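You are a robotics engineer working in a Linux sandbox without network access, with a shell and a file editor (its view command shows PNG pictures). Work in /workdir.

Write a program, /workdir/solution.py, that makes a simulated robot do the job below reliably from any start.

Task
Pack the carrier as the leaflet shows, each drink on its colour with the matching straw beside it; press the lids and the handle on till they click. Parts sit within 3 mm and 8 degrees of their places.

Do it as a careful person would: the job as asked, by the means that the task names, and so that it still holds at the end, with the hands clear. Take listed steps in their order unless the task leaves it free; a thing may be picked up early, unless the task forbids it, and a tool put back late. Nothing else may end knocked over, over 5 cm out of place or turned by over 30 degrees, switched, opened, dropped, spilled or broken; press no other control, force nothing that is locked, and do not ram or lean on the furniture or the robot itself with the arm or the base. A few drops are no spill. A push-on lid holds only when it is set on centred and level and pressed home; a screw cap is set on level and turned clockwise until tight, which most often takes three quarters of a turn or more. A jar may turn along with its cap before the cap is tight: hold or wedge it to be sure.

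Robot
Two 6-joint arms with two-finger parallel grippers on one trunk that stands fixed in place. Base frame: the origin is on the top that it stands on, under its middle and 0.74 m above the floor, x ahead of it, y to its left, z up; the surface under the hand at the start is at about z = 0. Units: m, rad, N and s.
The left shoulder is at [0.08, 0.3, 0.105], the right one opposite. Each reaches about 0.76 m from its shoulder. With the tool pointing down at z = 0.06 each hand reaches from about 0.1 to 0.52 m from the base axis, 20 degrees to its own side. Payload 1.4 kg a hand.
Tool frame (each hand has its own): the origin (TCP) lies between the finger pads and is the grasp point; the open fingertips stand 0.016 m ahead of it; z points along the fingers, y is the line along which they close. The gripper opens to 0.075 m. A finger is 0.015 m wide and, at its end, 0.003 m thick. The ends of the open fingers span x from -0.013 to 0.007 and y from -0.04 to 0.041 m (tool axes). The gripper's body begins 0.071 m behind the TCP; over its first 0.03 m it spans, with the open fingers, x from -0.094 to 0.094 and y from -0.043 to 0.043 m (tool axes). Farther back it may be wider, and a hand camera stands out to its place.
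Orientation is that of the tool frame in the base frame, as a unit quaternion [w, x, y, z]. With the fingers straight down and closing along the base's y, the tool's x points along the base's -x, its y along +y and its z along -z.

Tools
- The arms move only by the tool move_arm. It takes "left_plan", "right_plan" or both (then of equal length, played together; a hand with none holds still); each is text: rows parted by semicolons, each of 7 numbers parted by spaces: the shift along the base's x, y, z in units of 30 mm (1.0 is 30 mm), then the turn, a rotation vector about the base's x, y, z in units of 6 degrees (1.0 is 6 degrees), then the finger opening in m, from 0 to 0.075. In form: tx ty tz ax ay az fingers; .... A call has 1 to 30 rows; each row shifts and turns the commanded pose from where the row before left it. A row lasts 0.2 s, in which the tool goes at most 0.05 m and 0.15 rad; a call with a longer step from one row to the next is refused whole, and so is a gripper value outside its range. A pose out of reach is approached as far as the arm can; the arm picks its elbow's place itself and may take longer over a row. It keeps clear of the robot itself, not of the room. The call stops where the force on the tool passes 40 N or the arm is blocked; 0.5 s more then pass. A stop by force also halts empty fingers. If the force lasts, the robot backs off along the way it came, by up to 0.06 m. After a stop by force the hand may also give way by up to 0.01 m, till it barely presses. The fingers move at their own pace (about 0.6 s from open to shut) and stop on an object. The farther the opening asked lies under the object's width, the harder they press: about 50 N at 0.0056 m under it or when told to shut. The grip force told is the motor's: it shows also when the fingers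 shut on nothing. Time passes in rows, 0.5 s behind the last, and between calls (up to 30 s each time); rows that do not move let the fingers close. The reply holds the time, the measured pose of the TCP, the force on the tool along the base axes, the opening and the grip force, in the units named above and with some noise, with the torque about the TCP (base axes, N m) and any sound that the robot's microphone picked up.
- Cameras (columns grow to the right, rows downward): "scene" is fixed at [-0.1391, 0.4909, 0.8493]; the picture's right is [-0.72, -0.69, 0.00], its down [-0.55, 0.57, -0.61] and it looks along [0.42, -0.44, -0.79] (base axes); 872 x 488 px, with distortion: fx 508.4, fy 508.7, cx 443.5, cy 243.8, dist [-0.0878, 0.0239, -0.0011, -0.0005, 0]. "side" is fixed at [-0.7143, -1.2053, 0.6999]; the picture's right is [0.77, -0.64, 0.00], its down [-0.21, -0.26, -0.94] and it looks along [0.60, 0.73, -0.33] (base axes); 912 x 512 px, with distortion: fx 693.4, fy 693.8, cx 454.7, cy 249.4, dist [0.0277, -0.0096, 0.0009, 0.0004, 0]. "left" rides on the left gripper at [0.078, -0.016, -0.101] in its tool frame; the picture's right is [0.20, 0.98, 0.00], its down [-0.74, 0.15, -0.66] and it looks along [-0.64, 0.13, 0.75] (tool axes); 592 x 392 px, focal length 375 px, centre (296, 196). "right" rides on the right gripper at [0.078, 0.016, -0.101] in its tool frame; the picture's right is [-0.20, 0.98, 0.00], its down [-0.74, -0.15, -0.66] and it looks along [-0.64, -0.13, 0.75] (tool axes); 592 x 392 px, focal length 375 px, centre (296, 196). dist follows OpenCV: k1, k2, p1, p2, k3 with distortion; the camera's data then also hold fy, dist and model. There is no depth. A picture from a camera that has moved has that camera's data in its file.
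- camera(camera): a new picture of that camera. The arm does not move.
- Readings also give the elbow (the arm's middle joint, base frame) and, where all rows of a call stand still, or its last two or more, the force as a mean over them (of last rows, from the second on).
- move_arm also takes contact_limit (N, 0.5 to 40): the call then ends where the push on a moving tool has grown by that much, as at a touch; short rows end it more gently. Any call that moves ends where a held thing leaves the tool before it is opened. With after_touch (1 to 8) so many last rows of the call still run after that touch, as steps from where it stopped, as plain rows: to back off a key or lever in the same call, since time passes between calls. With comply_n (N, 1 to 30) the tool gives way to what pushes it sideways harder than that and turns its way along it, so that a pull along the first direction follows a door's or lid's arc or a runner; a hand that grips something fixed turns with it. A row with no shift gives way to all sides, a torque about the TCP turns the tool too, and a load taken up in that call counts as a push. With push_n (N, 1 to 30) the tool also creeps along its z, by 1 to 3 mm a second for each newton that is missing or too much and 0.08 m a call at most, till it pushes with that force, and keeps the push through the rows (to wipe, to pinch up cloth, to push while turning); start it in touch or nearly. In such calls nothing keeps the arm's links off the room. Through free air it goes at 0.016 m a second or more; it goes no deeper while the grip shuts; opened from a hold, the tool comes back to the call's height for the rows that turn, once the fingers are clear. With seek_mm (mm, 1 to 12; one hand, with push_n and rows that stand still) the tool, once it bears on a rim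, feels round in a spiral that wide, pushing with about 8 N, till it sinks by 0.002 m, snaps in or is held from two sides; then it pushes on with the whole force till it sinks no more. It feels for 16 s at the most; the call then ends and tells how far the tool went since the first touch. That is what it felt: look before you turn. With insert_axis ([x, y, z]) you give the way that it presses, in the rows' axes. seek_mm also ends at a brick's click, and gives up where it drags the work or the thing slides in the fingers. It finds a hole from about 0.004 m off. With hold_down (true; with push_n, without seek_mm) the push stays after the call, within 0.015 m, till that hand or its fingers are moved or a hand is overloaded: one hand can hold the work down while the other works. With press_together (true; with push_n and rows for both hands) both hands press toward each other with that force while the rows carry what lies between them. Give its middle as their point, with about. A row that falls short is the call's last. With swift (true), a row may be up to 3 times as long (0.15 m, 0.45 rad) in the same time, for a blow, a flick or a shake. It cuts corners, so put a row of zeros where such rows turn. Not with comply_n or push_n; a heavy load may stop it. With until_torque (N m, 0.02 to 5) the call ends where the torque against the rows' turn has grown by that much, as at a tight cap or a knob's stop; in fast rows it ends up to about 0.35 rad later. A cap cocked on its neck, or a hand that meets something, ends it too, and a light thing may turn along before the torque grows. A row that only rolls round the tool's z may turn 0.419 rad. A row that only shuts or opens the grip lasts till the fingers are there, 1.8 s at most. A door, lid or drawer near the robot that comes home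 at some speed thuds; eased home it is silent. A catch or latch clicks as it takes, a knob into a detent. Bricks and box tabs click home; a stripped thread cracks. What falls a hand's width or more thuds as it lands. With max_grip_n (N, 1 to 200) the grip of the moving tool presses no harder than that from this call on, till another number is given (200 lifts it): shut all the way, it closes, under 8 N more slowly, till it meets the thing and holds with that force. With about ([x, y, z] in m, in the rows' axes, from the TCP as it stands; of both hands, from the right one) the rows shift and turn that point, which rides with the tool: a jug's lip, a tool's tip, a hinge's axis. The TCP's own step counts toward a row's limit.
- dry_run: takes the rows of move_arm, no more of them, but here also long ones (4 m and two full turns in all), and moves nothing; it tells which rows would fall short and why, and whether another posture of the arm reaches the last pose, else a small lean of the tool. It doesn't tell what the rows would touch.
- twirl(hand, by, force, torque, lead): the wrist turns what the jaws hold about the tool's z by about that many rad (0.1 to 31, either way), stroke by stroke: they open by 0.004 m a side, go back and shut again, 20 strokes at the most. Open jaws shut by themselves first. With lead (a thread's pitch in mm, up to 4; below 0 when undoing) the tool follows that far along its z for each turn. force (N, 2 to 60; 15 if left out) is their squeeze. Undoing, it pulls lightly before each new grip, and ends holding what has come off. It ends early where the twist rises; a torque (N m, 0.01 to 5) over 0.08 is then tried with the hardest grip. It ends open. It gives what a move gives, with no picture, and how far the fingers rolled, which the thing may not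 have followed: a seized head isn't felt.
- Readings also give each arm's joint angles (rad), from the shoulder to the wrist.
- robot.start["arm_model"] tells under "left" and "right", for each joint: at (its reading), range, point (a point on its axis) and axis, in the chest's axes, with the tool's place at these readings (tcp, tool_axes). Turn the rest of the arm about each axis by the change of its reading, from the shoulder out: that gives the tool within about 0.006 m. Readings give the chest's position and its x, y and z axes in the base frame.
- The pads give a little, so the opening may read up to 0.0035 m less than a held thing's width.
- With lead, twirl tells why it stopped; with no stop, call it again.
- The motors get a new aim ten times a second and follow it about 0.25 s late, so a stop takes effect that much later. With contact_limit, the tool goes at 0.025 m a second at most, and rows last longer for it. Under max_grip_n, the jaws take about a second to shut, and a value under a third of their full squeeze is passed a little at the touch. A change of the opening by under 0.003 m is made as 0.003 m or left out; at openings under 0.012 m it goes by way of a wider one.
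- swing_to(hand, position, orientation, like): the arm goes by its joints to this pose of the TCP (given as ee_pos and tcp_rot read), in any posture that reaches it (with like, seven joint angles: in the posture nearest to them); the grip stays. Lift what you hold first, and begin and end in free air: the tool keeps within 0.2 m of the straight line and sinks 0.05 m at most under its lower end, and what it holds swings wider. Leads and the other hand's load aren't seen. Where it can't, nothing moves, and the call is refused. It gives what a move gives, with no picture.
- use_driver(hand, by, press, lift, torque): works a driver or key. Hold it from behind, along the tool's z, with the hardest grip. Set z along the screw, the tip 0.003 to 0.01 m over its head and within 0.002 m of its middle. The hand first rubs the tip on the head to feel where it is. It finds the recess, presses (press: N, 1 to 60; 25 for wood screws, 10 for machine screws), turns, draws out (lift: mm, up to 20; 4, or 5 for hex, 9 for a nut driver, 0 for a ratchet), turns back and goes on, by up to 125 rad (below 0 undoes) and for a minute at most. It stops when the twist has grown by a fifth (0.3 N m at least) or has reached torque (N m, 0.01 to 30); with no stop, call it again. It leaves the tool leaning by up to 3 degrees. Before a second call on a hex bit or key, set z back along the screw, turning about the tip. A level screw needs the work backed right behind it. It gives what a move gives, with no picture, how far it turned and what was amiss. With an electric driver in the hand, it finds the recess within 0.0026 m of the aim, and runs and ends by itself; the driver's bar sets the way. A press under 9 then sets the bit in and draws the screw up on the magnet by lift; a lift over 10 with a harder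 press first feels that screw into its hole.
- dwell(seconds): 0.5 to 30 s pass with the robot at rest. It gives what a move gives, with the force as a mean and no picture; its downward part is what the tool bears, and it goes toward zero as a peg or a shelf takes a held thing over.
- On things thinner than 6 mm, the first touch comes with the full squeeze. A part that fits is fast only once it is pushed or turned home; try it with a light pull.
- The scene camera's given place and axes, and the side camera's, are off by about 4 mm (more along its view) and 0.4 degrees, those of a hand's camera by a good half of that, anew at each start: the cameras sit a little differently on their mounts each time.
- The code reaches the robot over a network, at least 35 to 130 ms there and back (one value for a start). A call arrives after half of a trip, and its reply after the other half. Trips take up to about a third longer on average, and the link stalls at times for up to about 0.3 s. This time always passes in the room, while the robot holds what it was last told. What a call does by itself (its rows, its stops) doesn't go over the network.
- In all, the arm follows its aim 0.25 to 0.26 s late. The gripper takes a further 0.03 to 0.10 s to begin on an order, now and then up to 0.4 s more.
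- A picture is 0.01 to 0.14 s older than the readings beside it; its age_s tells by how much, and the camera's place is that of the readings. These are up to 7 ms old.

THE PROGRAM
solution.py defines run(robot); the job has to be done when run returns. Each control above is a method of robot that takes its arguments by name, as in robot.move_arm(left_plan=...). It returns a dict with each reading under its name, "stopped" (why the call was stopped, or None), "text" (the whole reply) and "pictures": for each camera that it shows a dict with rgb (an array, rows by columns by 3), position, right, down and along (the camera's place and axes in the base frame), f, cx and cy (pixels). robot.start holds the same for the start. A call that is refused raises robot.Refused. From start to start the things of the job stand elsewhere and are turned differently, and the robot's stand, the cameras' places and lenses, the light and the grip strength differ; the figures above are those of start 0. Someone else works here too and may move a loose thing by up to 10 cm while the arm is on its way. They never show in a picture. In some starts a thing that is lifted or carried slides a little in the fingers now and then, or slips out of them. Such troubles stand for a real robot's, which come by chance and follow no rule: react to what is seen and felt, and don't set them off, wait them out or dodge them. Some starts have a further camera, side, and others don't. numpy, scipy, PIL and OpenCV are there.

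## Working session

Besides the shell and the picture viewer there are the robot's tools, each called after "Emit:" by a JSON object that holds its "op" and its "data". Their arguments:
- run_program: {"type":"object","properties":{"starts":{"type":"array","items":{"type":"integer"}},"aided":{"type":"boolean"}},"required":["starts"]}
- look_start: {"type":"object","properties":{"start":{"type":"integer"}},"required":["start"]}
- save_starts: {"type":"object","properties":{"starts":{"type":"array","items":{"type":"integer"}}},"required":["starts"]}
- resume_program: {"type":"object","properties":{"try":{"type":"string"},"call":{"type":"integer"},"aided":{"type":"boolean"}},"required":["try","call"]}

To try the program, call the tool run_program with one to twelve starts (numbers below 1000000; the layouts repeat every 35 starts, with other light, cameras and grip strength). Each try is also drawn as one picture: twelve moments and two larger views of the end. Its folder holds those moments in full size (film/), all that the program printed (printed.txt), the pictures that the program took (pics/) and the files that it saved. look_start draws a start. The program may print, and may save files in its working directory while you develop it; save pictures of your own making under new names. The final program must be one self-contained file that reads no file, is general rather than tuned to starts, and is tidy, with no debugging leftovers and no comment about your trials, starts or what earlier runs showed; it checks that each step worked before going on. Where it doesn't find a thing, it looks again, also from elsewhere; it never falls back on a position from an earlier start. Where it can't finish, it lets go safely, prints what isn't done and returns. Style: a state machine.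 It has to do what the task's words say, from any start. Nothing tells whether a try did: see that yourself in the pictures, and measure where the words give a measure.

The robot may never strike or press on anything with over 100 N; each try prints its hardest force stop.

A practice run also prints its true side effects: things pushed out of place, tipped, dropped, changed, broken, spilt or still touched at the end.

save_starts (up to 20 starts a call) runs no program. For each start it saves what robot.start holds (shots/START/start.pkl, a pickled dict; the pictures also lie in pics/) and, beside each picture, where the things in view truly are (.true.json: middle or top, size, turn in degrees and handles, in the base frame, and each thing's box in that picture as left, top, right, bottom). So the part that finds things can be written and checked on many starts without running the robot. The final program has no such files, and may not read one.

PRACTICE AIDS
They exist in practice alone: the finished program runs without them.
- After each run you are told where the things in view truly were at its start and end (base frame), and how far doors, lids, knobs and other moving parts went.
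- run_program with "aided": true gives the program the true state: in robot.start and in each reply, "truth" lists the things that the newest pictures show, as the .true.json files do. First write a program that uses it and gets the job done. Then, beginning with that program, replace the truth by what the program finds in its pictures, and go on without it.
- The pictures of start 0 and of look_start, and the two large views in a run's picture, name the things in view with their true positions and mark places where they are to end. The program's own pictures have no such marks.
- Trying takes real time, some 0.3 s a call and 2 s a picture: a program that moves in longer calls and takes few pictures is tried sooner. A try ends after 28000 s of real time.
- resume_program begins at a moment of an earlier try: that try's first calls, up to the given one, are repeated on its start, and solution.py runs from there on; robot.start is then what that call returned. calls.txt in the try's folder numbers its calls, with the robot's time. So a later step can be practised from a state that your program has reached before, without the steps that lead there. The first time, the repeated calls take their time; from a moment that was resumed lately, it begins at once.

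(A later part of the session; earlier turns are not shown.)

```bash
cd /workdir && cat src/p1_geometry* src/p2_parts*
```

```text
"""Pack the drinks carrier as its leaflet shows.

The hand cameras' pictures are matched against outlines of the known parts. One Kalman filter turns
the matches into the poses of all parts and a calibration of both arms. Grips and routes are planned
against that belief, and a state machine takes the parts in the leaflet's order, checking each step.
Lengths are in metres and angles in radians, except where a table says millimetres or degrees.
"""
import contextlib
import itertools
from dataclasses import dataclass, field
from enum import Enum

import cv2
import numpy as np
from scipy.ndimage import gaussian_filter1d, maximum_filter1d
from scipy.spatial import ConvexHull, cKDTree
from scipy.spatial.transform import Rotation

MM = 0.001
DEG = np.pi / 180
X_AXIS, Y_AXIS, UP = np.eye(3)
RANDOM = np.random.default_rng(0)
norm = np.linalg.norm
inverse = np.linalg.inv


# ---------------------------------------------------------------- poses and solids

def pose(place=(0, 0, 0), turn=(0, 0, 0)):
    """4x4 poses from places and rotation vectors."""
    place, turn = np.broadcast_arrays(np.asarray(place, float), np.asarray(turn, float))
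    result = np.zeros(place.shape[:-1] + (4, 4))
    result[..., :3, :3] = Rotation.from_rotvec(np.array(turn).reshape(-1, 3)).as_matrix().reshape(place.shape + (3,))
    result[..., :3, 3] = place
    result[..., 3, 3] = 1
    return result


def frame(x, y, z, place):
    """4x4 poses from three axes and a place."""
    result = np.zeros(np.shape(place)[:-1] + (4, 4))
    result[..., :3, :] = np.stack(np.broadcast_arrays(x, y, z, place), -1)
    result[..., 3, 3] = 1
    return result


def about(axis, angles):
    return pose(turn=np.multiply.outer(angles, axis))


def step(twist):
    return pose(twist[..., :3], twist[..., 3:])


def twist_of(change):
    return np.r_[change[:3, 3], Rotation.from_matrix(change[:3, :3]).as_rotvec()]


def apply(where, points):
    return points @ np.swapaxes(where[..., :3, :3], -1, -2) + where[..., None, :3, 3]


def adjoint(where):
    """Carries a twist (shift, turn) from the frame `where` into its parent frame."""
    axes = where[:3, :3]
    return np.block([[axes, np.cross(where[:3, 3], axes.T).T], [np.zeros((3, 3)), axes]])


def step_rates(parent, twist):
    """The twists in the outer frame that the six numbers of `twist` give the pose parent @ step(twist)."""
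    return np.c_[adjoint(parent)[:, :3], adjoint(parent @ pose(twist[:3], twist[3:] / 2))[:, 3:]]


def unit(vectors):
    return vectors / np.maximum(norm(vectors, axis=-1, keepdims=True), 1e-12)


def spread(shift_mm, turn_deg):
    """Covariance of a twist."""
    return np.diag(np.r_[np.broadcast_to(shift_mm, 3) * MM, np.broadcast_to(turn_deg, 3) * DEG] ** 2)


def thinned(points, spacing):
    """Indices of one point from each cell of a grid."""
    return np.sort(np.unique(np.floor(points / spacing).astype(int), axis=0, return_index=True)[1])


class Solid:
    """A convex body: its corners, bounding planes and points spread over its skin. One with a colour is
    looked for in pictures; `look` tells how its outline shows, if not by that colour ("" for not at all)."""

    def __init__(self, corners_mm, colour=None, look=None):
        self.colour, self.look = colour, colour if look is None else look
        self.corners = np.asarray(corners_mm, float) * MM
        hull = ConvexHull(self.corners)
        faces = self.corners[hull.simplices]
        areas = norm(np.cross(faces[:, 1] - faces[:, 0], faces[:, 2] - faces[:, 0]), axis=1)
        bevels = unit(np.array([n for n in itertools.product((0, -1, 1), repeat=3) if any(n)], float))
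        normals = []
        for normal in np.vstack([hull.equations[np.argsort(-areas)[:100], :3], bevels]):
            if not normals or (np.array(normals) @ normal).max() < 0.975:
                normals.append(normal)
        self.normals = np.array(normals)
        self.offsets = (self.corners @ self.normals.T).max(0)
        self.middle = (self.corners.min(0) + self.corners.max(0)) / 2
        self.radius = norm(self.corners - self.middle, axis=1).max()
        count = int(areas.sum() / (4 * MM) ** 2)
        shares = RANDOM.dirichlet([0.5] * 3, count)[..., None]
        skin = np.vstack([self.corners, (faces[RANDOM.choice(len(faces), count, p=areas / areas.sum())] * shares).sum(1)])
        self.skin = skin[thinned(skin - self.middle, 9 * MM)]

    def gap(self, points):
        """How far the points lie outside (never more than their true distance)."""
        return (points @ self.normals.T - self.offsets).max(-1)

    def crossed(self, start, ends, grow=0.0, reach=1.0):
        """Whether the lines from start to the ends, scaled by reach, pass through the body."""
        outside = self.normals @ start - self.offsets - grow
        rate = (ends - start) @ self.normals.T
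        at = -outside / np.where(np.abs(rate) < 1e-12, 1e-12, rate)
        return np.where(rate < 0, at, 0).max(1) < np.where(rate >= 0, at, reach).min(1).clip(None, reach)


def lathe(profile, colour=None, look=None, at=(0, 0)):
    """A round solid from (radius, height) pairs in mm."""
    angles = np.arange(48) * 2 * np.pi / 48
    return Solid([(at[0] + r * np.cos(a), at[1] + r * np.sin(a), z) for r, z in profile for a in angles], colour, look)


def block(low, high, rounding=0.0, colour=None, look=None):
    """A box between two corners in mm, its edges rounded by one radius or one for each axis."""
    low, high = np.array(low, float) + rounding, np.array(high, float) - rounding
    octant = np.unique(unit(np.array([n for n in itertools.product((0, 1, 2), repeat=3) if any(n)], float)), axis=0)
    corners = [np.where(side, high + octant * rounding, low - octant * rounding) for side in itertools.product((0, 1), repeat=3)]
    return Solid(np.unique(np.vstack(corners).round(3), axis=0), colour, look)


def loop(middle, half, rounding):
    """Points and outward normals, about 3 mm apart, round a level rounded rectangle given in mm."""
    angles = np.arange(64) * 2 * np.pi / 64 + np.pi / 64
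    ways = np.c_[np.cos(angles), np.sin(angles)]
    corners = np.sign(ways) * (np.array(half, float) - rounding) + ways * rounding
    corners = np.vstack([corners, corners[:1]])
    run = np.r_[0, norm(np.diff(corners, axis=0), axis=1).cumsum()]
    at = np.linspace(0, run[-1], int(run[-1] / 3), endpoint=False)
    here, ahead, behind = (np.stack([np.interp(at + d, run, c, period=run[-1]) for c in corners.T], 1) for d in (0, 0.5, -0.5))
    return (np.c_[here, 0 * at] + middle) * MM, unit(np.cross(np.c_[ahead - behind, 0 * at], UP))


# ---------------------------------------------------------------- the arms' build

UPPER_ARM, FOREARM, FOREARM_RISE, WRIST, HAND, CRANK, SHOULDER_OUT = 0.264, 0.245, 0.06, 0.074, 0.1663, 0.044, 0.02
JOINTS = [0, 1, 3, 4, 5, 6]
JOINT_ZERO = np.array([0, 0, 0, 0, np.pi / 2, 0])
JOINT_SIGN = {"left": np.array([-1, 1, 1, 1, 1, -1]), "right": np.array([1, 1, 1, 1, -1, 1])}


def forward(q):
    """Tool poses over the arm's base, and the joints' axes and places, for joint angles of any batch shape."""
    sin, cos = np.sin(q)[..., None], np.cos(q)[..., None]
    out = cos[..., 0, :] * X_AXIS + sin[..., 0, :] * Y_AXIS
    side = np.cross(UP, out)

    def pitched(angle):
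        return np.sin(angle)[..., None] * out + np.cos(angle)[..., None] * UP

    _, upper, fore, wrist = np.moveaxis(np.cumsum(q[..., :4] * [0, 1, 1, 1], -1), -1, 0)
    shoulder = SHOULDER_OUT * out
    elbow = shoulder + UPPER_ARM * pitched(upper)
    bend = elbow + FOREARM * pitched(fore) + FOREARM_RISE * pitched(fore - np.pi / 2)
    swivel = bend + WRIST * pitched(wrist)
    under = pitched(wrist + np.pi / 2)
    z = cos[..., 4, :] * pitched(wrist) + sin[..., 4, :] * side
    x = cos[..., 5, :] * under + sin[..., 5, :] * np.cross(z, under)
    axes = np.stack([UP + 0 * out, side, side, side, -under, z], -2)
    places = np.stack([0 * out, shoulder, elbow, bend, swivel, swivel], -2)
    return frame(x, np.cross(z, x), z, swivel + HAND * z + CRANK * x), axes, places


def backward(tool):
    """Joint angles for tool poses over the arm's base; NaN where out of reach."""
    x, z = tool[..., :3, 0], tool[..., :3, 2]
    swivel = tool[..., :3, 3] - HAND * z - CRANK * x
    heading = np.arctan2(swivel[..., 1], swivel[..., 0])
    out = np.stack([np.cos(heading), np.sin(heading), 0 * heading], -1)
    wrist = np.pi / 2 + np.arctan2(-z[..., 2], (z * out).sum(-1))
    ahead = (swivel * out).sum(-1) - SHOULDER_OUT - WRIST * np.sin(wrist)
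    above = swivel[..., 2] - WRIST * np.cos(wrist)
    span = np.hypot(FOREARM, FOREARM_RISE)
    folded = (ahead ** 2 + above ** 2 - UPPER_ARM ** 2 - span ** 2) / (2 * UPPER_ARM * span)
    fold = np.arccos(np.where(np.abs(folded) < 0.98, folded, np.nan))
    upper = np.arctan2(ahead, above) - np.arctan2(span * np.sin(fold), UPPER_ARM + span * np.cos(fold))
    elbow = fold + np.arctan2(FOREARM_RISE, FOREARM)
    under = np.cos(wrist)[..., None] * out - np.sin(wrist)[..., None] * UP
    swing = np.arcsin(np.clip((z * np.cross(UP, out)).sum(-1), -1, 1))
    roll = np.arctan2((x * np.cross(z, under)).sum(-1), (x * under).sum(-1))
    return np.stack([heading, upper, elbow, wrist - upper - elbow, swing, roll], -1)


def weight_torque(q):
    """Rough torque of the arm's own weight on each joint, by which the links sag."""
    tool, axes, places = forward(q)
    loads = [(1, 1.2, places[..., 1:3, :].mean(-2)), (2, 1.0, places[..., 2:4, :].mean(-2)), (3, 0.4, places[..., 4, :]),
             (4, 0.4, places[..., 5, :]), (5, 0.7, (tool @ [0.05, 0, -0.1, 1])[..., :3])]
    return sum((np.arange(6) <= joint) * mass * 9.81 * (np.cross(UP, at[..., None, :] - places) * axes).sum(-1)
               for joint, mass, at in loads)


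# ---------------------------------------------------------------- the hand and the parts (mm)

OPEN = 0.075
CAMERA_PLACE, CAMERA_ALONG = np.array([0.078, -0.0162, -0.101]), unit(np.array([-0.6427, 0.1332, 0.7544]))
FINGER_CUTS = [(14.9, 6.4, -4.2, 0, 2.8), (2.2, 7.5, -15.9, 0, 2.9), (-12.7, 6.9, -29.2, 0.8, 7.4), (-55.1, 6.8, -66.2, 3.2, 25.2),
               (-71, 7.5, -66, 3.2, 24.8)]
HEEL_CUTS = [(-24, -30, -46, 1, 12), (-49, -30, -95, 3, 24), (-71, -30, -95, 3, 25)]


def camera_mount(side):
    mirror = [1, 1 if side == "left" else -1, 1]
    along = CAMERA_ALONG * mirror
    right = unit(np.cross(UP, along)) * -1
    return frame(right, np.cross(along, right), along, CAMERA_PLACE * mirror)


def finger(sign, cuts):
    """A piece of a finger, from cuts (z, x near, x far, y inner, y outer)."""
    return Solid([(x, sign * y, z) for z, *xs, inner, outer in cuts for x in xs for y in (inner, outer)], "grey")


def palm(side):
    """Rail, motor, the camera's strut and the camera."""
    y = -16 if side == "left" else 16
    rail = Solid([(x, side_y, z) for x, z in ((-95, -105), (-95, -69), (9, -66), (4, -105)) for side_y in (-45, 45)])
    return [rail, lathe([(33, -100), (33, -190)], at=(-44, 0)),
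            block((-20, y - 8, -125), (70, y + 8, -103)), block((60, y - 16, -124), (95, y + 16, -85), 5)]


FINGERS = {sign: [finger(sign, cuts) for cuts in (FINGER_CUTS[:3], FINGER_CUTS[2:])] for sign in (-1, 1)}
HEELS = {sign: finger(sign, HEEL_CUTS) for sign in (-1, 1)}
PALMS = {side: palm(side) for side in JOINT_SIGN}

COLOURS = {"green": (1, 1), "blue": (1, -1), "yellow": (-1, -1), "pink": (-1, 1)}
FLOOR, TRAY = 7.7, 3.0
WELLS = {colour: (61 * x, 43 * y) for colour, (x, y) in COLOURS.items()}
SOCKETS = {colour: (111 * x, 66 * y) for colour, (x, y) in COLOURS.items()}
RIMS = ([((*at, 26.7), (26.7, 26.7), 26.7) for at in WELLS.values()] + [((*at, 43), (9.1, 9.1), 9.1) for at in SOCKETS.values()]
        + [((107, 0, 22.6), (17.1, 17.1), 17.1), ((0, 0, 24.7), (14.1, 38.1), 5.5)] + [((0, y, 22.8), (9.95, 8.9), 5.2) for y in (-68, 68)])


def ring(middle, half, rounding):
    x, y, z = middle
    points = loop((x, y, 0), np.add(half, 1), rounding + 1)[0] / MM
    return Solid(np.vstack([points, points + z * UP]))


@dataclass(eq=False)
class Grip:
    """A place to hold a part (mm), the axis that the fingers close along, the width there, and how much it is disliked."""
    point: tuple
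    axis: np.ndarray
    width: float
    cost: float = 0.0


@dataclass(eq=False)
class Kind:
    """A sort of part. Its frame has the origin under its middle and z up; the first solid is the one searched for."""
    name: str
    solids: list
    grips: list = field(default_factory=list)
    round: bool = True
    squeeze: float = 25.0                        # N
    max_tilt: float = 50 * DEG                   # while carried
    easy_lean: float = 35 * DEG                  # of the hand that holds it
    depth: float = 0.0                           # how far it goes down into its seat
    droop: float = 0.0                           # how far it can slide down in the fingers and still be held
    press: float = 0.0                           # N to press it home, if it clicks
    crown: float = 0.0                           # the height of a flat top that shut fingertips can press on
    topple: float = 90 * DEG                     # how far it turns when it falls over
    stand: list = field(default_factory=list)    # the sleeves it is handed out in
    rims: dict = field(default_factory=dict)     # level edges that are no part of its silhouette
    marks: dict = field(default_factory=dict)    # points of another colour

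    def __post_init__(self):
        self.skin = np.vstack([solid.skin for solid in self.solids])
        self.foot = self.skin[self.skin[:, 2] < 25 * MM]
        fallen = about(Y_AXIS, self.topple)
        self.fallen = pose(-apply(fallen, self.skin)[:, 2].min() * UP) @ fallen


def circles(*rings):
    """Points and outward normals of level circles, each given as (radius, height)."""
    return [np.vstack(column) for column in zip(*(loop((0, 0, z), (r, r), r) for r, z in rings))]


def drink(colour):
    solids = [lathe([(21.5, 1.1), (26.5, 76)], colour, "plain"), lathe([(26.5, 76), (27, 81.4)]), lathe([(20, 80), (23, 85)])]
    rims = {"plain": circles((26.1, 81.4)), "richer": circles((22.2, 21.2), (24.1, 51.15)), "paler": circles((22.9, 33.6), (24.8, 62.55))}
    return Kind("drink", solids, [Grip((0, 0, 72), Y_AXIS, 52)], squeeze=30, max_tilt=12 * DEG, depth=19 * MM, droop=18 * MM, rims=rims)


def straw(colour):
    return Kind("straw", [lathe([(6, 0), (6, 150)], colour)], [Grip((0, 0, z), Y_AXIS, 12, (z - 70) / 100) for z in (70, 85, 100, 115, 135)],
                squeeze=15, depth=35.3 * MM, stand=[lathe([(9.9, 0.3), (9.9, 30.2)], "grey")])


LID = Kind("lid", [lathe([(29.6, 0), (29.6, 8.3)], "white", "grey"), lathe([(21, 8), (17.8, 22.2)], "white", "grey")],
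           [Grip((0, 0, z), Y_AXIS, 39, (z - 25) / 10) for z in (26.3, 28)], easy_lean=28 * DEG, depth=6 * MM, press=32, topple=np.pi,
           rims={"lit face": circles((17.8, 22.2), (29.7, 8.1))})
BOTTLE = Kind("bottle", [lathe([(14, 0), (14, 51), (10.5, 59)], "brown", "plain"), lathe([(9, 59.6), (9, 70.6), (7.8, 71.8)], "white", "grey")],
              [Grip((0, 0, 43), Y_AXIS, 28), Grip((0, 0, 53), Y_AXIS, 28, 0.4), Grip((0, 0, 76), Y_AXIS, 18, 1.4)], depth=15 * MM)
PACK = Kind("ice pack", [block((-11.2, -35.3, 0), (11.2, 35.3, 70), 5.5, "blue")],
            [Grip((0, 0, z), X_AXIS, 22, (z - 58) / 20) for z in (58, 68)] + [Grip((0, 0, 45), Y_AXIS, 70.6, 4.0)], round=False, depth=17 * MM)
HANDLE = Kind("handle", [block((-9.2, -75, 125), (9.2, 75, 142.5), 5.3, "orange")]
              + [block((-7, y - 6, 0), (7, y + 6, 132), (2, 2, 0), "orange") for y in (-68, 68)],
              [Grip((0, y, 134), X_AXIS, 18, (y / 35) ** 2) for y in (0, -25, 25, -50, 50)] + [Grip((0, y, 134), UP, 17, 1 + (y / 35) ** 2) for y in (0, -30, 30)],
              round=False, squeeze=200, depth=15 * MM, press=34, crown=142.5 * MM,
              stand=[block((-11, y - 10, 0), (11, y + 10, 13)) for y in (-68, 68)])
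CARRIER = Kind("carrier", [block((-129, -84, 0), (129, 84, 21.5), (11, 11, 0), "teal", "")] + [ring(*rim) for rim in RIMS], round=False,
               rims={"rim": [np.vstack(column) for column in zip(*(loop(*rim) for rim in RIMS))], "teal": loop((0, 0, 22), (128.6, 83.6), 11)},
               marks={colour: loop((*at, FLOOR), (8, 8), 8)[0] for colour, at in WELLS.items()})
```

```bash
cd /workdir && cat src/p4_arm* src/p5_belief*
```

```text
# ---------------------------------------------------------------- driving an arm

STIFFNESS = np.array([80, 80, 80, 10, 10, 10])
FRICTION_LAG = np.array([0.005, 0.006, 0.004, 0.011, 0.010, 0.008])
LOAD_LAG = np.array([0, 0.002, 0.002, 0, 0, 0])      # more for each N m that a joint bears
LEAST_SLIP = np.array([0.003, 0.004, 0.007, 0.005, 0.003, 0.004])
ROW_TIME, ROW_SHIFT, ROW_TURN = 0.2, 0.03, 6 * DEG


def friction_lag(q):
    return FRICTION_LAG + LOAD_LAG * np.abs(weight_torque(q))


class Blocked(Exception):
    """A move was stopped or refused."""


class Arm:
    """One arm, steered in the joint angles that it reads. Friction keeps each joint behind its aim, so the aim
    leads the goal by that lag in the direction of travel, plus a bias that is learnt as the arm moves."""

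    def __init__(self, robot, side):
        self.robot, self.side = robot, side
        model = robot.start["arm_model"][side]
        self.base = np.multiply(model["point"][0], [1, 1, 0]) + robot.start["chest position"]
        self.limits = np.sort((np.array(model["range"])[JOINTS].T - JOINT_ZERO) * JOINT_SIGN[side], axis=0)
        self.mount = camera_mount(side)
        self.bias = -LOAD_LAG
        self.jaws, self.heard = OPEN, ""
        self.gripped = 0.0      # the opening on a held part
        self.read(robot.start)
        self.aim = self.q.copy()

    def read(self, reply):
        self.reply = reply
        self.q = (np.array(reply[f"{self.side}_joint angles"])[JOINTS] - JOINT_ZERO) * JOINT_SIGN[self.side]
        tool, axes, places = forward(self.q)
        levers = np.cross(axes, tool[:3, 3] - places).T
        miss = reply[f"{self.side}_ee_pos"] - self.base - tool[:3, 3]
        self.q += levers.T @ np.linalg.solve(levers @ levers.T + 0.01 * np.eye(3), miss)
        self.opening = reply[f"{self.side}_opening"]

    def shoot(self):
        picture = self.robot.camera(camera=self.side)["pictures"][self.side]
        camera = frame(picture["right"], picture["down"], picture["along"], picture["position"] - self.base)
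        q = backward(camera @ inverse(self.mount))
        if np.isfinite(q).all():
            self.q = q
        return picture

    def send(self, aims, **options):
        """Plays joint aims, one to a row unless that would be too long a step."""
        knots = np.vstack([self.aim, np.clip(aims, self.limits[0] + 0.004, self.limits[1] - 0.004)])
        tools = forward(knots)[0]
        sizes = np.maximum(norm(np.diff(tools[:, :3, 3], axis=0), axis=1) / 0.045, norm(np.diff(tools[:, :3, :3], axis=0), axis=(1, 2)) / 0.19)
        aims = np.vstack([np.linspace(a, b, int(size) + 2)[1:] for a, b, size in zip(knots, knots[1:], sizes)])
        for first in range(0, len(aims), 30):
            batch = aims[first:first + 30]
            tools = forward(np.vstack([self.aim, batch]))[0]
            shifts = np.diff(tools[:, :3, 3], axis=0) / ROW_SHIFT
            turns = Rotation.from_matrix(tools[1:, :3, :3] @ tools[:-1, :3, :3].swapaxes(1, 2)).as_rotvec() / ROW_TURN
            rows = ";".join(" ".join(f"{number:.5f}" for number in (*row, self.jaws)) for row in np.c_[shifts, turns])
            try:
                reply = self.robot.move_arm(**{f"{self.side}_plan": rows}, **options)
            except self.robot.Refused as refusal:
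                raise Blocked(f"the {self.side} arm refused a move: {refusal}") from None
            self.read(reply)
            self.heard += reply["text"]
            self.aim = self.q.copy() if reply["stopped"] else batch[-1]
            if self.opening < self.gripped - 6 * MM:
                self.gripped = 0.0
                raise Blocked("the part has left the fingers")
            if reply["stopped"]:
                raise Blocked(f"the {self.side} arm {reply['stopped']}")
            if "out of reach" in reply["text"]:
                self.aim_here()
                raise Blocked(f"the {self.side} arm fell short")

    def aim_here(self):
        """Rows are steps from the last aim. Where that is in doubt, this makes the arm's own pose its aim."""
        position, orientation, like = (self.reply[f"{self.side}_{name}"] for name in ("ee_pos", "tcp_rot", "joint angles"))
        self.aim = self.q.copy()
        with contextlib.suppress(self.robot.Refused):
            self.read(self.robot.swing_to(hand=self.side, position=list(position), orientation=list(orientation), like=list(like)))

    def follow(self, path, speed, rest=1):
        """Goes along a path of joint angles, starting and ending gently."""
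        knots = np.vstack([self.q, path])
        fine = np.vstack([np.linspace(a, b, 12, endpoint=False) for a, b in zip(knots, knots[1:])] + [knots[-1]])
        tools = forward(fine)[0]
        lengths = np.max([norm(np.diff(tools[:, :3, 3], axis=0), axis=1), 0.2 * norm(np.diff(tools[:, :3, :3], axis=0), axis=(1, 2)),
                          0.25 * np.abs(np.diff(fine, axis=0)).max(1)], axis=0)
        run = np.r_[0, (lengths + 1e-9).cumsum()]
        count = int(run[-1] / (speed * ROW_TIME)) + 1
        pace = np.convolve(np.ones(count), [1, 1, 1] if count > 2 else [1])
        goals = np.stack([np.interp(pace.cumsum() / pace.sum() * run[-1], run, joint) for joint in fine.T], 1)
        aims, last, lead = [], self.q, self.aim - self.q
        for goal, lag in zip(goals, friction_lag(goals)):
            moving = np.abs(goal - last) > 0.002
            lead = np.where(moving, self.bias + lag * np.sign(goal - last), lead)
            last = np.where(moving, goal, last)
            aims.append(last + lead)
        self.send(np.array(aims + aims[-1:] * rest))

    def creep(self, change):
        """Turns the joints with a non-zero change by about that much, and learns from how far they went."""
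        goal, way = self.q + change, np.sign(change)
        lag = friction_lag(goal) * way
        aim = goal + self.bias + lag
        aim = np.where((aim - self.aim) * way > LEAST_SLIP, aim, self.aim + LEAST_SLIP * way)
        self.send(aim[None])
        slipped = (self.q - goal + change) * way > 0.002
        self.bias += 0.3 * slipped * (aim - self.q - lag - self.bias).clip(-0.012, 0.012)

    def relax(self):
        """Takes the strain off the joints where they are."""
        self.send(np.linspace(self.aim, self.q + self.bias, int(np.abs(self.aim - self.q).max() / 0.02) + 2)[1:])

    def set_jaws(self, opening, force=200):
        self.jaws, self.gripped = float(np.clip(opening, 0, OPEN)), 0.0
        self.send(self.aim[None], max_grip_n=force)


# ---------------------------------------------------------------- what the robot believes

# For each arm the filter holds five groups of six numbers, given here as (mean, standard deviation).
OFFSET, SAG, WOBBLE, BASE, MOUNT = (np.arange(6) + 6 * k for k in range(5))
ARM_PRIOR = np.hstack([[np.zeros(6), [15, 12, 15, 45, 35, 40]],                  # joint offsets, mrad
                       [[0, 0.7, 0, 5, 8.5, -4], [0, 0.4, 1.2, 2, 2, 3]],        # sag, mrad per N m
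                       [np.zeros(6), [0.8, 0.8, 0.8, 1.5, 1.5, 1.5]],            # joint errors that change with posture, mrad
                       [[6, 0, -3, 0, -15, 0], [8, 4, 4, 10, 8, 0]],             # the arm's base, mm and mrad
                       [np.zeros(6), [1.2, 1.2, 3.2, 4, 4, 4]]]) / 1000          # the camera's mount, mm and mrad
BACKLASH = np.array([-3.5, -0.9, 0, -0.5, -1, -1.3]) / 1000
FLAT_DEPTH = 3 * MM
LINK_RADII = np.array([0.05] * 3 + [0.042] * 7 + [0.036] * 8 + [0.04] * 4)


@dataclass(eq=False)
class Seat:
    """A place for a part: its pose in a host (None for the table), and how far the part goes down into it."""
    host: object
    local: np.ndarray
    depth: float


@dataclass(eq=False)
class Thing:
    """A part. Its pose `local` is given in its parent: the table (None), an arm's tool or another part."""
    name: str
    kind: Kind
    slot: np.ndarray = None
    parent: object = None
    local: np.ndarray = None
    in_stand: bool = False
    seats: list = field(default_factory=list)    # where it may belong
    home: Seat = None                            # where it was first taken from
    sightings: int = 0
    missing: bool = False
    seen_at: int = -1
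    vain_looks: int = 0

    @property
    def found(self):
        return self.sightings >= 2 and not self.missing or isinstance(self.parent, Arm)

    @property
    def solids(self):
        return self.kind.solids + self.kind.stand * self.in_stand


def link_spheres(q):
    """Centres of the spheres that cover an arm up to its hand."""
    _, axes, places = forward(q)
    root, shoulder, elbow, bend, swivel, _ = np.moveaxis(places, -2, 0)
    stretches = ((root - 0.08 * UP, root, 3), (shoulder, elbow, 7), (elbow, bend, 8), (bend, swivel + 0.04 * axes[..., 4, :], 3), (swivel, swivel, 1))
    return np.concatenate([np.linspace(*stretch, axis=-2) for stretch in stretches], -2)


def hand_bodies(side, opening):
    """The hand's solids with their poses in the tool frame. Its own camera sees the first five."""
    slides = {sign: pose(sign * opening / 2 * Y_AXIS) for sign in FINGERS}
    return ([(solid, slides[sign]) for sign in FINGERS for solid in FINGERS[sign]] + [(solid, np.eye(4)) for solid in PALMS[side]]
            + [(HEELS[sign], slides[sign]) for sign in HEELS])


def table_spread(where, shift_mm, turn_deg):
    """Covariance of a part's twist, from deviations along the table's axes."""
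    to_part = adjoint(pose(turn=-twist_of(where)[3:]))
    return to_part @ spread(shift_mm, turn_deg) @ to_part.T


BALL = block((-36,) * 3, (36,) * 3, 35.9)
OPEN_FINGERS = Kind("fingers", [Solid(apply(where, solid.corners) / MM, "grey") for solid, where in hand_bodies("left", OPEN)[:4]])


class Belief:
    """An iterated Kalman filter over both arms' calibration and all parts' poses."""

    def __init__(self, arms, things):
        self.arms, self.things = arms, things
        self.carrier = next(thing for thing in things if thing.kind is CARRIER)
        self.slots = {arm: np.arange(30) + 30 * k for k, arm in enumerate(arms)}
        for k, thing in enumerate(things):
            thing.slot = np.arange(6) + 30 * len(arms) + 6 * k
        self.state, deviations = np.c_[np.tile(ARM_PRIOR, len(arms)), np.zeros((2, 6 * len(things)))]
        self.covariance = np.diag(deviations ** 2)
        self.last_joints = {arm: arm.q for arm in arms}
        self.carrier_views = dict.fromkeys(arms, 0)
        self.finger_views = dict.fromkeys(arms, 0)
        self.empty_stands = []
        self.looks = 0
        self.heed = []      # parts that are checked for small shifts in every picture

    def part(self, arm, group):
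        return self.state[self.slots[arm][group]]

    def joint_error(self, arm, q):
        return self.part(arm, OFFSET) + self.part(arm, WOBBLE) + self.part(arm, SAG) * weight_torque(q)

    def joints(self, arm):
        """The arm's true joint angles."""
        return arm.q + self.joint_error(arm, arm.q) + BACKLASH * np.tanh((arm.aim - arm.q) / 0.004)

    def readings(self, arm, q):
        """What the arm reads at true joint angles."""
        return q - self.joint_error(arm, q - self.joint_error(arm, q))

    def base(self, arm):
        return pose(arm.base) @ step(self.part(arm, BASE))

    def where(self, node):
        """The pose of the table (None), an arm's tool, a seat or a part."""
        if isinstance(node, Seat):
            return self.where(node.host) @ node.local
        if isinstance(node, Arm):
            return self.base(node) @ forward(self.joints(node))[0]
        return np.eye(4) if node is None else self.where(node.parent) @ node.local @ step(self.state[node.slot])

    def camera(self, arm):
        return self.where(arm) @ arm.mount @ step(self.part(arm, MOUNT))

    def rates(self, node):
        """The twist, in the table's frame, that each number of the state gives a node."""
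        if isinstance(node, Thing):
            result = self.rates(node.parent)
            result[:, node.slot] = step_rates(self.where(node.parent) @ node.local, self.state[node.slot])
            return result
        result = np.zeros((6, len(self.state)))
        if node is not None:
            _, axes, places = forward(self.joints(node))
            screws = adjoint(self.base(node)) @ np.c_[np.cross(places, axes), axes].T
            result[:, self.slots[node][:24]] = np.c_[screws, screws * weight_torque(node.q), screws, step_rates(pose(node.base), self.part(node, BASE))]
        return result

    def relative(self, arm, node):
        """A node's pose in an arm's camera, and how the state moves it there."""
        where, camera = self.where(node), self.camera(arm)
        rates = self.rates(node) - self.rates(arm)
        rates[:, self.slots[arm][MOUNT]] -= step_rates(self.where(arm) @ arm.mount, self.part(arm, MOUNT))
        return inverse(camera) @ where, adjoint(inverse(where)) @ rates

    def doubt(self, thing, other):
        """Standard deviations of a part's pose relative to another node, in the part's own frame."""
        rates = adjoint(inverse(self.where(thing))) @ (self.rates(thing) - self.rates(other))
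        return np.sqrt(np.diag(rates @ self.covariance @ rates.T).clip(0))

    def put(self, thing, parent, local, covariance):
        thing.parent, thing.local, thing.missing = parent, local, False
        self.state[thing.slot] = self.covariance[thing.slot] = self.covariance[:, thing.slot] = 0
        self.loosen(thing, covariance)

    def loosen(self, thing, covariance):
        self.covariance[np.ix_(thing.slot, thing.slot)] += covariance

    def take(self, thing, arm, grip):
        """Makes a part ride on a tool whose pads have just centred it and turned it square."""
        local = inverse(self.where(arm)) @ self.where(thing)
        across = unit(local[1, :3] * ([1, 1, 0] if thing.kind.round and not grip.axis[2] else grip.axis ** 2))
        point = apply(local, np.multiply([grip.point], MM))[0]
        local = pose(point * [1, 0, 1]) @ pose(turn=np.cross(local[:3, :3] @ across, Y_AXIS)) @ pose(-point) @ local
        to_part = adjoint(inverse(local))
        self.put(thing, arm, local, to_part @ spread((1.0, 0.4, 1.0), (0.6, 1.2, 0.6)) @ to_part.T)

    def lose(self, thing):
        """Notes that a part has fallen, somewhere under where it was."""
        self.put(thing, None, pose(self.where(thing)[:3, 3] * [1, 1, 0]), spread(30, 0))
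        thing.missing = True

    def leave_stand(self, thing):
        if thing.home is None:
            thing.home = Seat(None, self.where(thing), thing.kind.depth if thing.in_stand else FLAT_DEPTH)
        self.empty_stands += [(solid, self.where(thing)) for solid in thing.kind.stand * thing.in_stand]
        thing.in_stand = False

    def feel_rim(self, thing, seat):
        """Takes in that a held part which didn't go in bears on its seat's rim."""
        rates = (adjoint(inverse(self.where(thing))) @ (self.rates(thing) - self.rates(seat.host)))[2]
        miss = seat.depth - self.offset(thing, seat)[1]
        if abs(miss) < 3.5 * MM:
            gain = self.covariance @ rates / (rates @ self.covariance @ rates + (0.4 * MM) ** 2)
            self.state += gain * miss
            self.covariance -= np.outer(gain, rates @ self.covariance)

    def give(self, thing, seat):
        """Leaves a part that has been let go in a seat."""
        turn = inverse(self.where(seat)) @ self.where(thing)
        self.put(thing, seat.host, seat.local @ about(UP, np.pi * (turn[0, 0] < 0)), self.seat_play(thing) * (1 if seat.host else 9))

    @staticmethod
    def seat_play(thing):
        return spread((0.7, 0.7, 0.3), (0.4, 0.4, 0 if thing.kind.round else 0.5))

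    def offset(self, thing, seat):
        """How a part lies off a seat: sideways, upward and tilted."""
        here, there = self.where(thing), self.where(seat)
        shift = here[:3, 3] - there[:3, 3]
        return norm(shift[:2]), shift[2], np.arccos(min(1, here[:3, 2] @ there[:3, 2]))

    def lies(self, thing):
        return self.where(thing)[2, 2] < 0.7

    def known(self):
        return [thing for thing in self.things if thing.local is not None]

    def bodies(self, without=(), eye=None):
        """Everything that can hide something, as (solid, pose)."""
        result = list(self.empty_stands)
        for thing in self.known():
            if thing not in without and not (thing.missing and thing.parent is None):
                where = self.where(thing)
                result += [(solid, where) for solid in thing.solids]
        for arm in self.arms:
            if arm not in without:
                tool = self.where(arm)
                result += [(solid, tool @ where) for solid, where in hand_bodies(arm.side, arm.opening)[:5 if arm is eye else None]]
                if arm is not eye:
                    result += [(BALL, where) for where in self.base(arm) @ pose(link_spheres(self.joints(arm)))]
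        return result

    def slacks(self, thing):
        """The ways in which a part may have been shifted unnoticed: a covariance, and the support under which it is tried."""
        if isinstance(thing.parent, Arm):
            to_part, upward = adjoint(inverse(thing.local)), np.r_[self.where(thing)[2, :3], 0, 0, 0]
            sliding, turning = np.outer(upward, upward) * (12 * MM) ** 2, to_part @ spread((3.5, 0.7, 3.5), (1.5, 6, 1.5)) @ to_part.T
            return [(sliding + 0.06 * turning, np.inf), (turning, np.inf), (sliding + 6 * turning, 0.7)]
        if thing.parent is not None:
            slack = spread((2, 2, 4), (4, 4, 0 if thing.kind.round else 3))
            return [(slack, 0.7), (9 * slack, 0.6)]
        tilt = 1.0 if thing.in_stand else 0.0
        turn = 2 if thing.kind is CARRIER else 0 if thing.kind.round and not self.lies(thing) else 6
        slack = table_spread(thing.local, (5, 5, 0), (tilt, tilt, turn))
        return [(slack, np.inf if thing in self.heed else 0.75), (9 * slack, 0.7)]

    def fit(self, view, arm, thing, bodies, slack=0):
        expected, rates = self.relative(arm, thing)
        covariance = rates @ self.covariance @ rates.T + PICTURE_NOISE + slack
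        return match(view, thing.solids, thing.kind.rims, expected, covariance, bodies, rough=thing is not self.carrier)

    def evidence(self, arm, thing, found, slack):
        """The log likelihood of a match, but for a constant, if the part may have shifted by `slack`."""
        expected, rates = self.relative(arm, thing)
        covariance = rates @ self.covariance @ rates.T + slack
        pull = found.pull + found.information @ twist_of(inverse(expected) @ found.where)
        blend = np.eye(6) + found.information @ covariance
        return 0.5 * pull @ covariance @ np.linalg.solve(blend, pull) - 0.5 * np.linalg.slogdet(blend)[1]

    def absorb(self, arm, node, found):
        """Takes a match into the state."""
        start = self.state.copy()
        for _ in range(3):
            expected, rates = self.relative(arm, node)
            pull = found.pull + found.information @ (twist_of(inverse(expected) @ found.where) + rates @ (self.state - start))
            gain = self.covariance @ rates.T @ inverse(np.eye(6) + found.information @ rates @ self.covariance @ rates.T)
            self.state = start + gain @ pull
        self.covariance -= gain @ found.information @ rates @ self.covariance
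        self.covariance = (self.covariance + self.covariance.T) / 2

    def travel(self, arm):
        """Forgets the posture-bound joint errors as far as the arm has moved."""
        keep = np.exp(-np.abs(arm.q - self.last_joints[arm]).max() / 0.5 - 0.03)
        slots = self.slots[arm][WOBBLE]
        self.last_joints[arm] = arm.q
        self.state[slots] *= keep
        self.covariance[slots] *= keep
        self.covariance[:, slots] *= keep
        self.covariance[slots, slots] += (1 - keep ** 2) * ARM_PRIOR[1, WOBBLE] ** 2

    def sight_fingers(self, view, arm):
        expected, rates = self.relative(arm, arm)
        palm = [(PALMS[arm.side][0], expected)]
        found = match(view, OPEN_FINGERS.solids, {}, expected, rates @ self.covariance @ rates.T + PICTURE_NOISE, palm)
        if found and found.support > 0.55:
            self.absorb(arm, arm, found)
            self.finger_views[arm] += 1

    def seen_from(self, arm, without):
        to_camera = inverse(self.camera(arm))
        return [(solid, to_camera @ where) for solid, where in self.bodies(without, arm)]

    def sees(self, arm, view, points):
        """Which points of the table's frame the picture just taken shows well."""
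        points = apply(inverse(self.camera(arm)), points)
        return view.shows(points, 30) & (norm(points, axis=1) < 0.5) & ~hidden(points, self.seen_from(arm, self.things), 8 * MM)

    def sight(self, view, arm, thing):
        """Checks a known part against a picture."""
        anchor = apply(inverse(self.camera(arm)) @ self.where(thing), thing.kind.solids[0].skin)
        if not view.shows(anchor, -30).any() or anchor[:, 2].min() > 0.65:
            return
        bodies = self.seen_from(arm, [thing])
        found = unshifted = self.fit(view, arm, thing, bodies)
        if found is None:
            return
        checked, shift = thing in self.heed or thing.parent is None, 0
        for slack, tried_under in self.slacks(thing) * checked:
            shifted = found.support < tried_under and self.fit(view, arm, thing, bodies, slack)
            if shifted and shifted.merit > 10 and shifted.support > max(0.78, unshifted.support - 0.02 if found is unshifted else found.support + 0.04):
                gain = self.evidence(arm, thing, shifted, slack) - self.evidence(arm, thing, shifted, 0)
                if gain > max(3, 9 - 40 * (shifted.support - unshifted.support)):
                    found, shift = shifted, slack
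        self.loosen(thing, shift)
        if found.support > 0.68 if thing.found else convincing(view, thing.kind, found, bodies):
            self.absorb(arm, thing, found)
            self.count_sighting(arm, thing)
        elif checked and found.count > 40 and found.support < (0.75 if not thing.found else 0.45 if thing.parent else 0.55):
            covered = thing.parent is not None and any(other.parent is thing and not other.missing for other in self.things)
            thing.missing = not isinstance(thing.parent, Arm) and not covered

    def count_sighting(self, arm, thing):
        thing.sightings, thing.missing, thing.seen_at = thing.sightings + 1, False, self.looks
        self.carrier_views[arm] += thing is self.carrier

    def guesses(self, view, arm, thing, riders):
        """Where a picture suggests that a part is, as (parent, pose in it, covariance before the match, covariance after it)."""
        for seat in thing.seats * (thing.home is not None):
            if seat.host.found and not any(other.parent is seat.host and seat in other.seats for other in self.things if other is not thing):
                yield seat.host, seat.local, 4 * self.seat_play(thing), 4 * self.seat_play(thing)
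        taken = np.zeros(view.size[::-1], np.float32)
        for solid, where in self.seen_from(arm, riders + [self.carrier]):
            corners = apply(where, solid.corners)
            if corners[:, 2].min() > 0.01:
                cv2.fillConvexPoly(taken, cv2.convexHull(np.rint(view.project(corners)).astype(np.int32)), 1.0)
        loose = thing is not self.carrier
        tilt = 2.2 if thing.kind.stand else 0.3 * loose
        turn = 6 if thing is self.carrier else 0 if thing.kind.round else 13
        height = (2 if thing.sightings else 0.7) * loose
        for guess in likely_poses(view, self.camera(arm), thing.kind, pose(TRAY * MM * UP * loose), taken):
            yield None, guess, spread((14, 14, height), (tilt, tilt, turn)), spread((26, 26, height), (tilt, tilt, 2 * turn))
        if loose and thing.sightings:
            for guess in likely_poses(view, self.camera(arm), thing.kind, pose(TRAY * MM * UP) @ thing.kind.fallen, taken):
                yield None, guess, table_spread(guess, (14, 14, 4), (4, 4, 8)), table_spread(guess, (26, 26, 6), (6, 6, 16))

    def search(self, view, arm, thing):
        """Looks all over a picture for a part whose place isn't known."""
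        riders = [other for other in self.known() if other is thing or self.rides_on(other, thing)]
        bodies = self.seen_from(arm, riders)
        before = thing.parent, thing.local, thing.in_stand, thing.missing, self.state.copy(), self.covariance.copy()
        best, best_merit = None, 9
        for parent, local, narrow, wide in list(self.guesses(view, arm, thing, riders)):
            self.put(thing, parent, local, narrow)
            thing.in_stand = bool(thing.kind.stand) and thing.home is None and not self.lies(thing)
            found = self.fit(view, arm, thing, bodies)
            if found and found.merit > best_merit and convincing(view, thing.kind, found, bodies):
                best, best_merit = (parent, local, wide, found), found.merit
        if best:
            self.put(thing, *best[:3])
            self.absorb(arm, thing, best[3])
            thing.sightings = 0
            self.count_sighting(arm, thing)
        else:
            thing.parent, thing.local, thing.in_stand, thing.missing, self.state, self.covariance = before

    def rides_on(self, thing, other):
        return isinstance(thing.parent, Thing) and (thing.parent is other or self.rides_on(thing.parent, other))

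    def look(self, arm):
        """Takes a picture with an arm's camera and learns all it can from it."""
        view = View(arm.shoot())
        self.looks += 1
        self.travel(arm)
        if arm.opening > OPEN - 0.5 * MM and self.finger_views[arm] < 3:
            self.sight_fingers(view, arm)
        if self.carrier.local is not None:
            self.sight(view, arm, self.carrier)
        if self.carrier.local is None or self.carrier.missing:
            self.search(view, arm, self.carrier)
        if self.carrier_views[arm]:
            for thing in self.known():
                if thing is not self.carrier:
                    self.sight(view, arm, thing)
            for thing in self.things:
                if thing is not self.carrier and (thing.local is None or thing.missing):
                    self.search(view, arm, thing)
        return view
```

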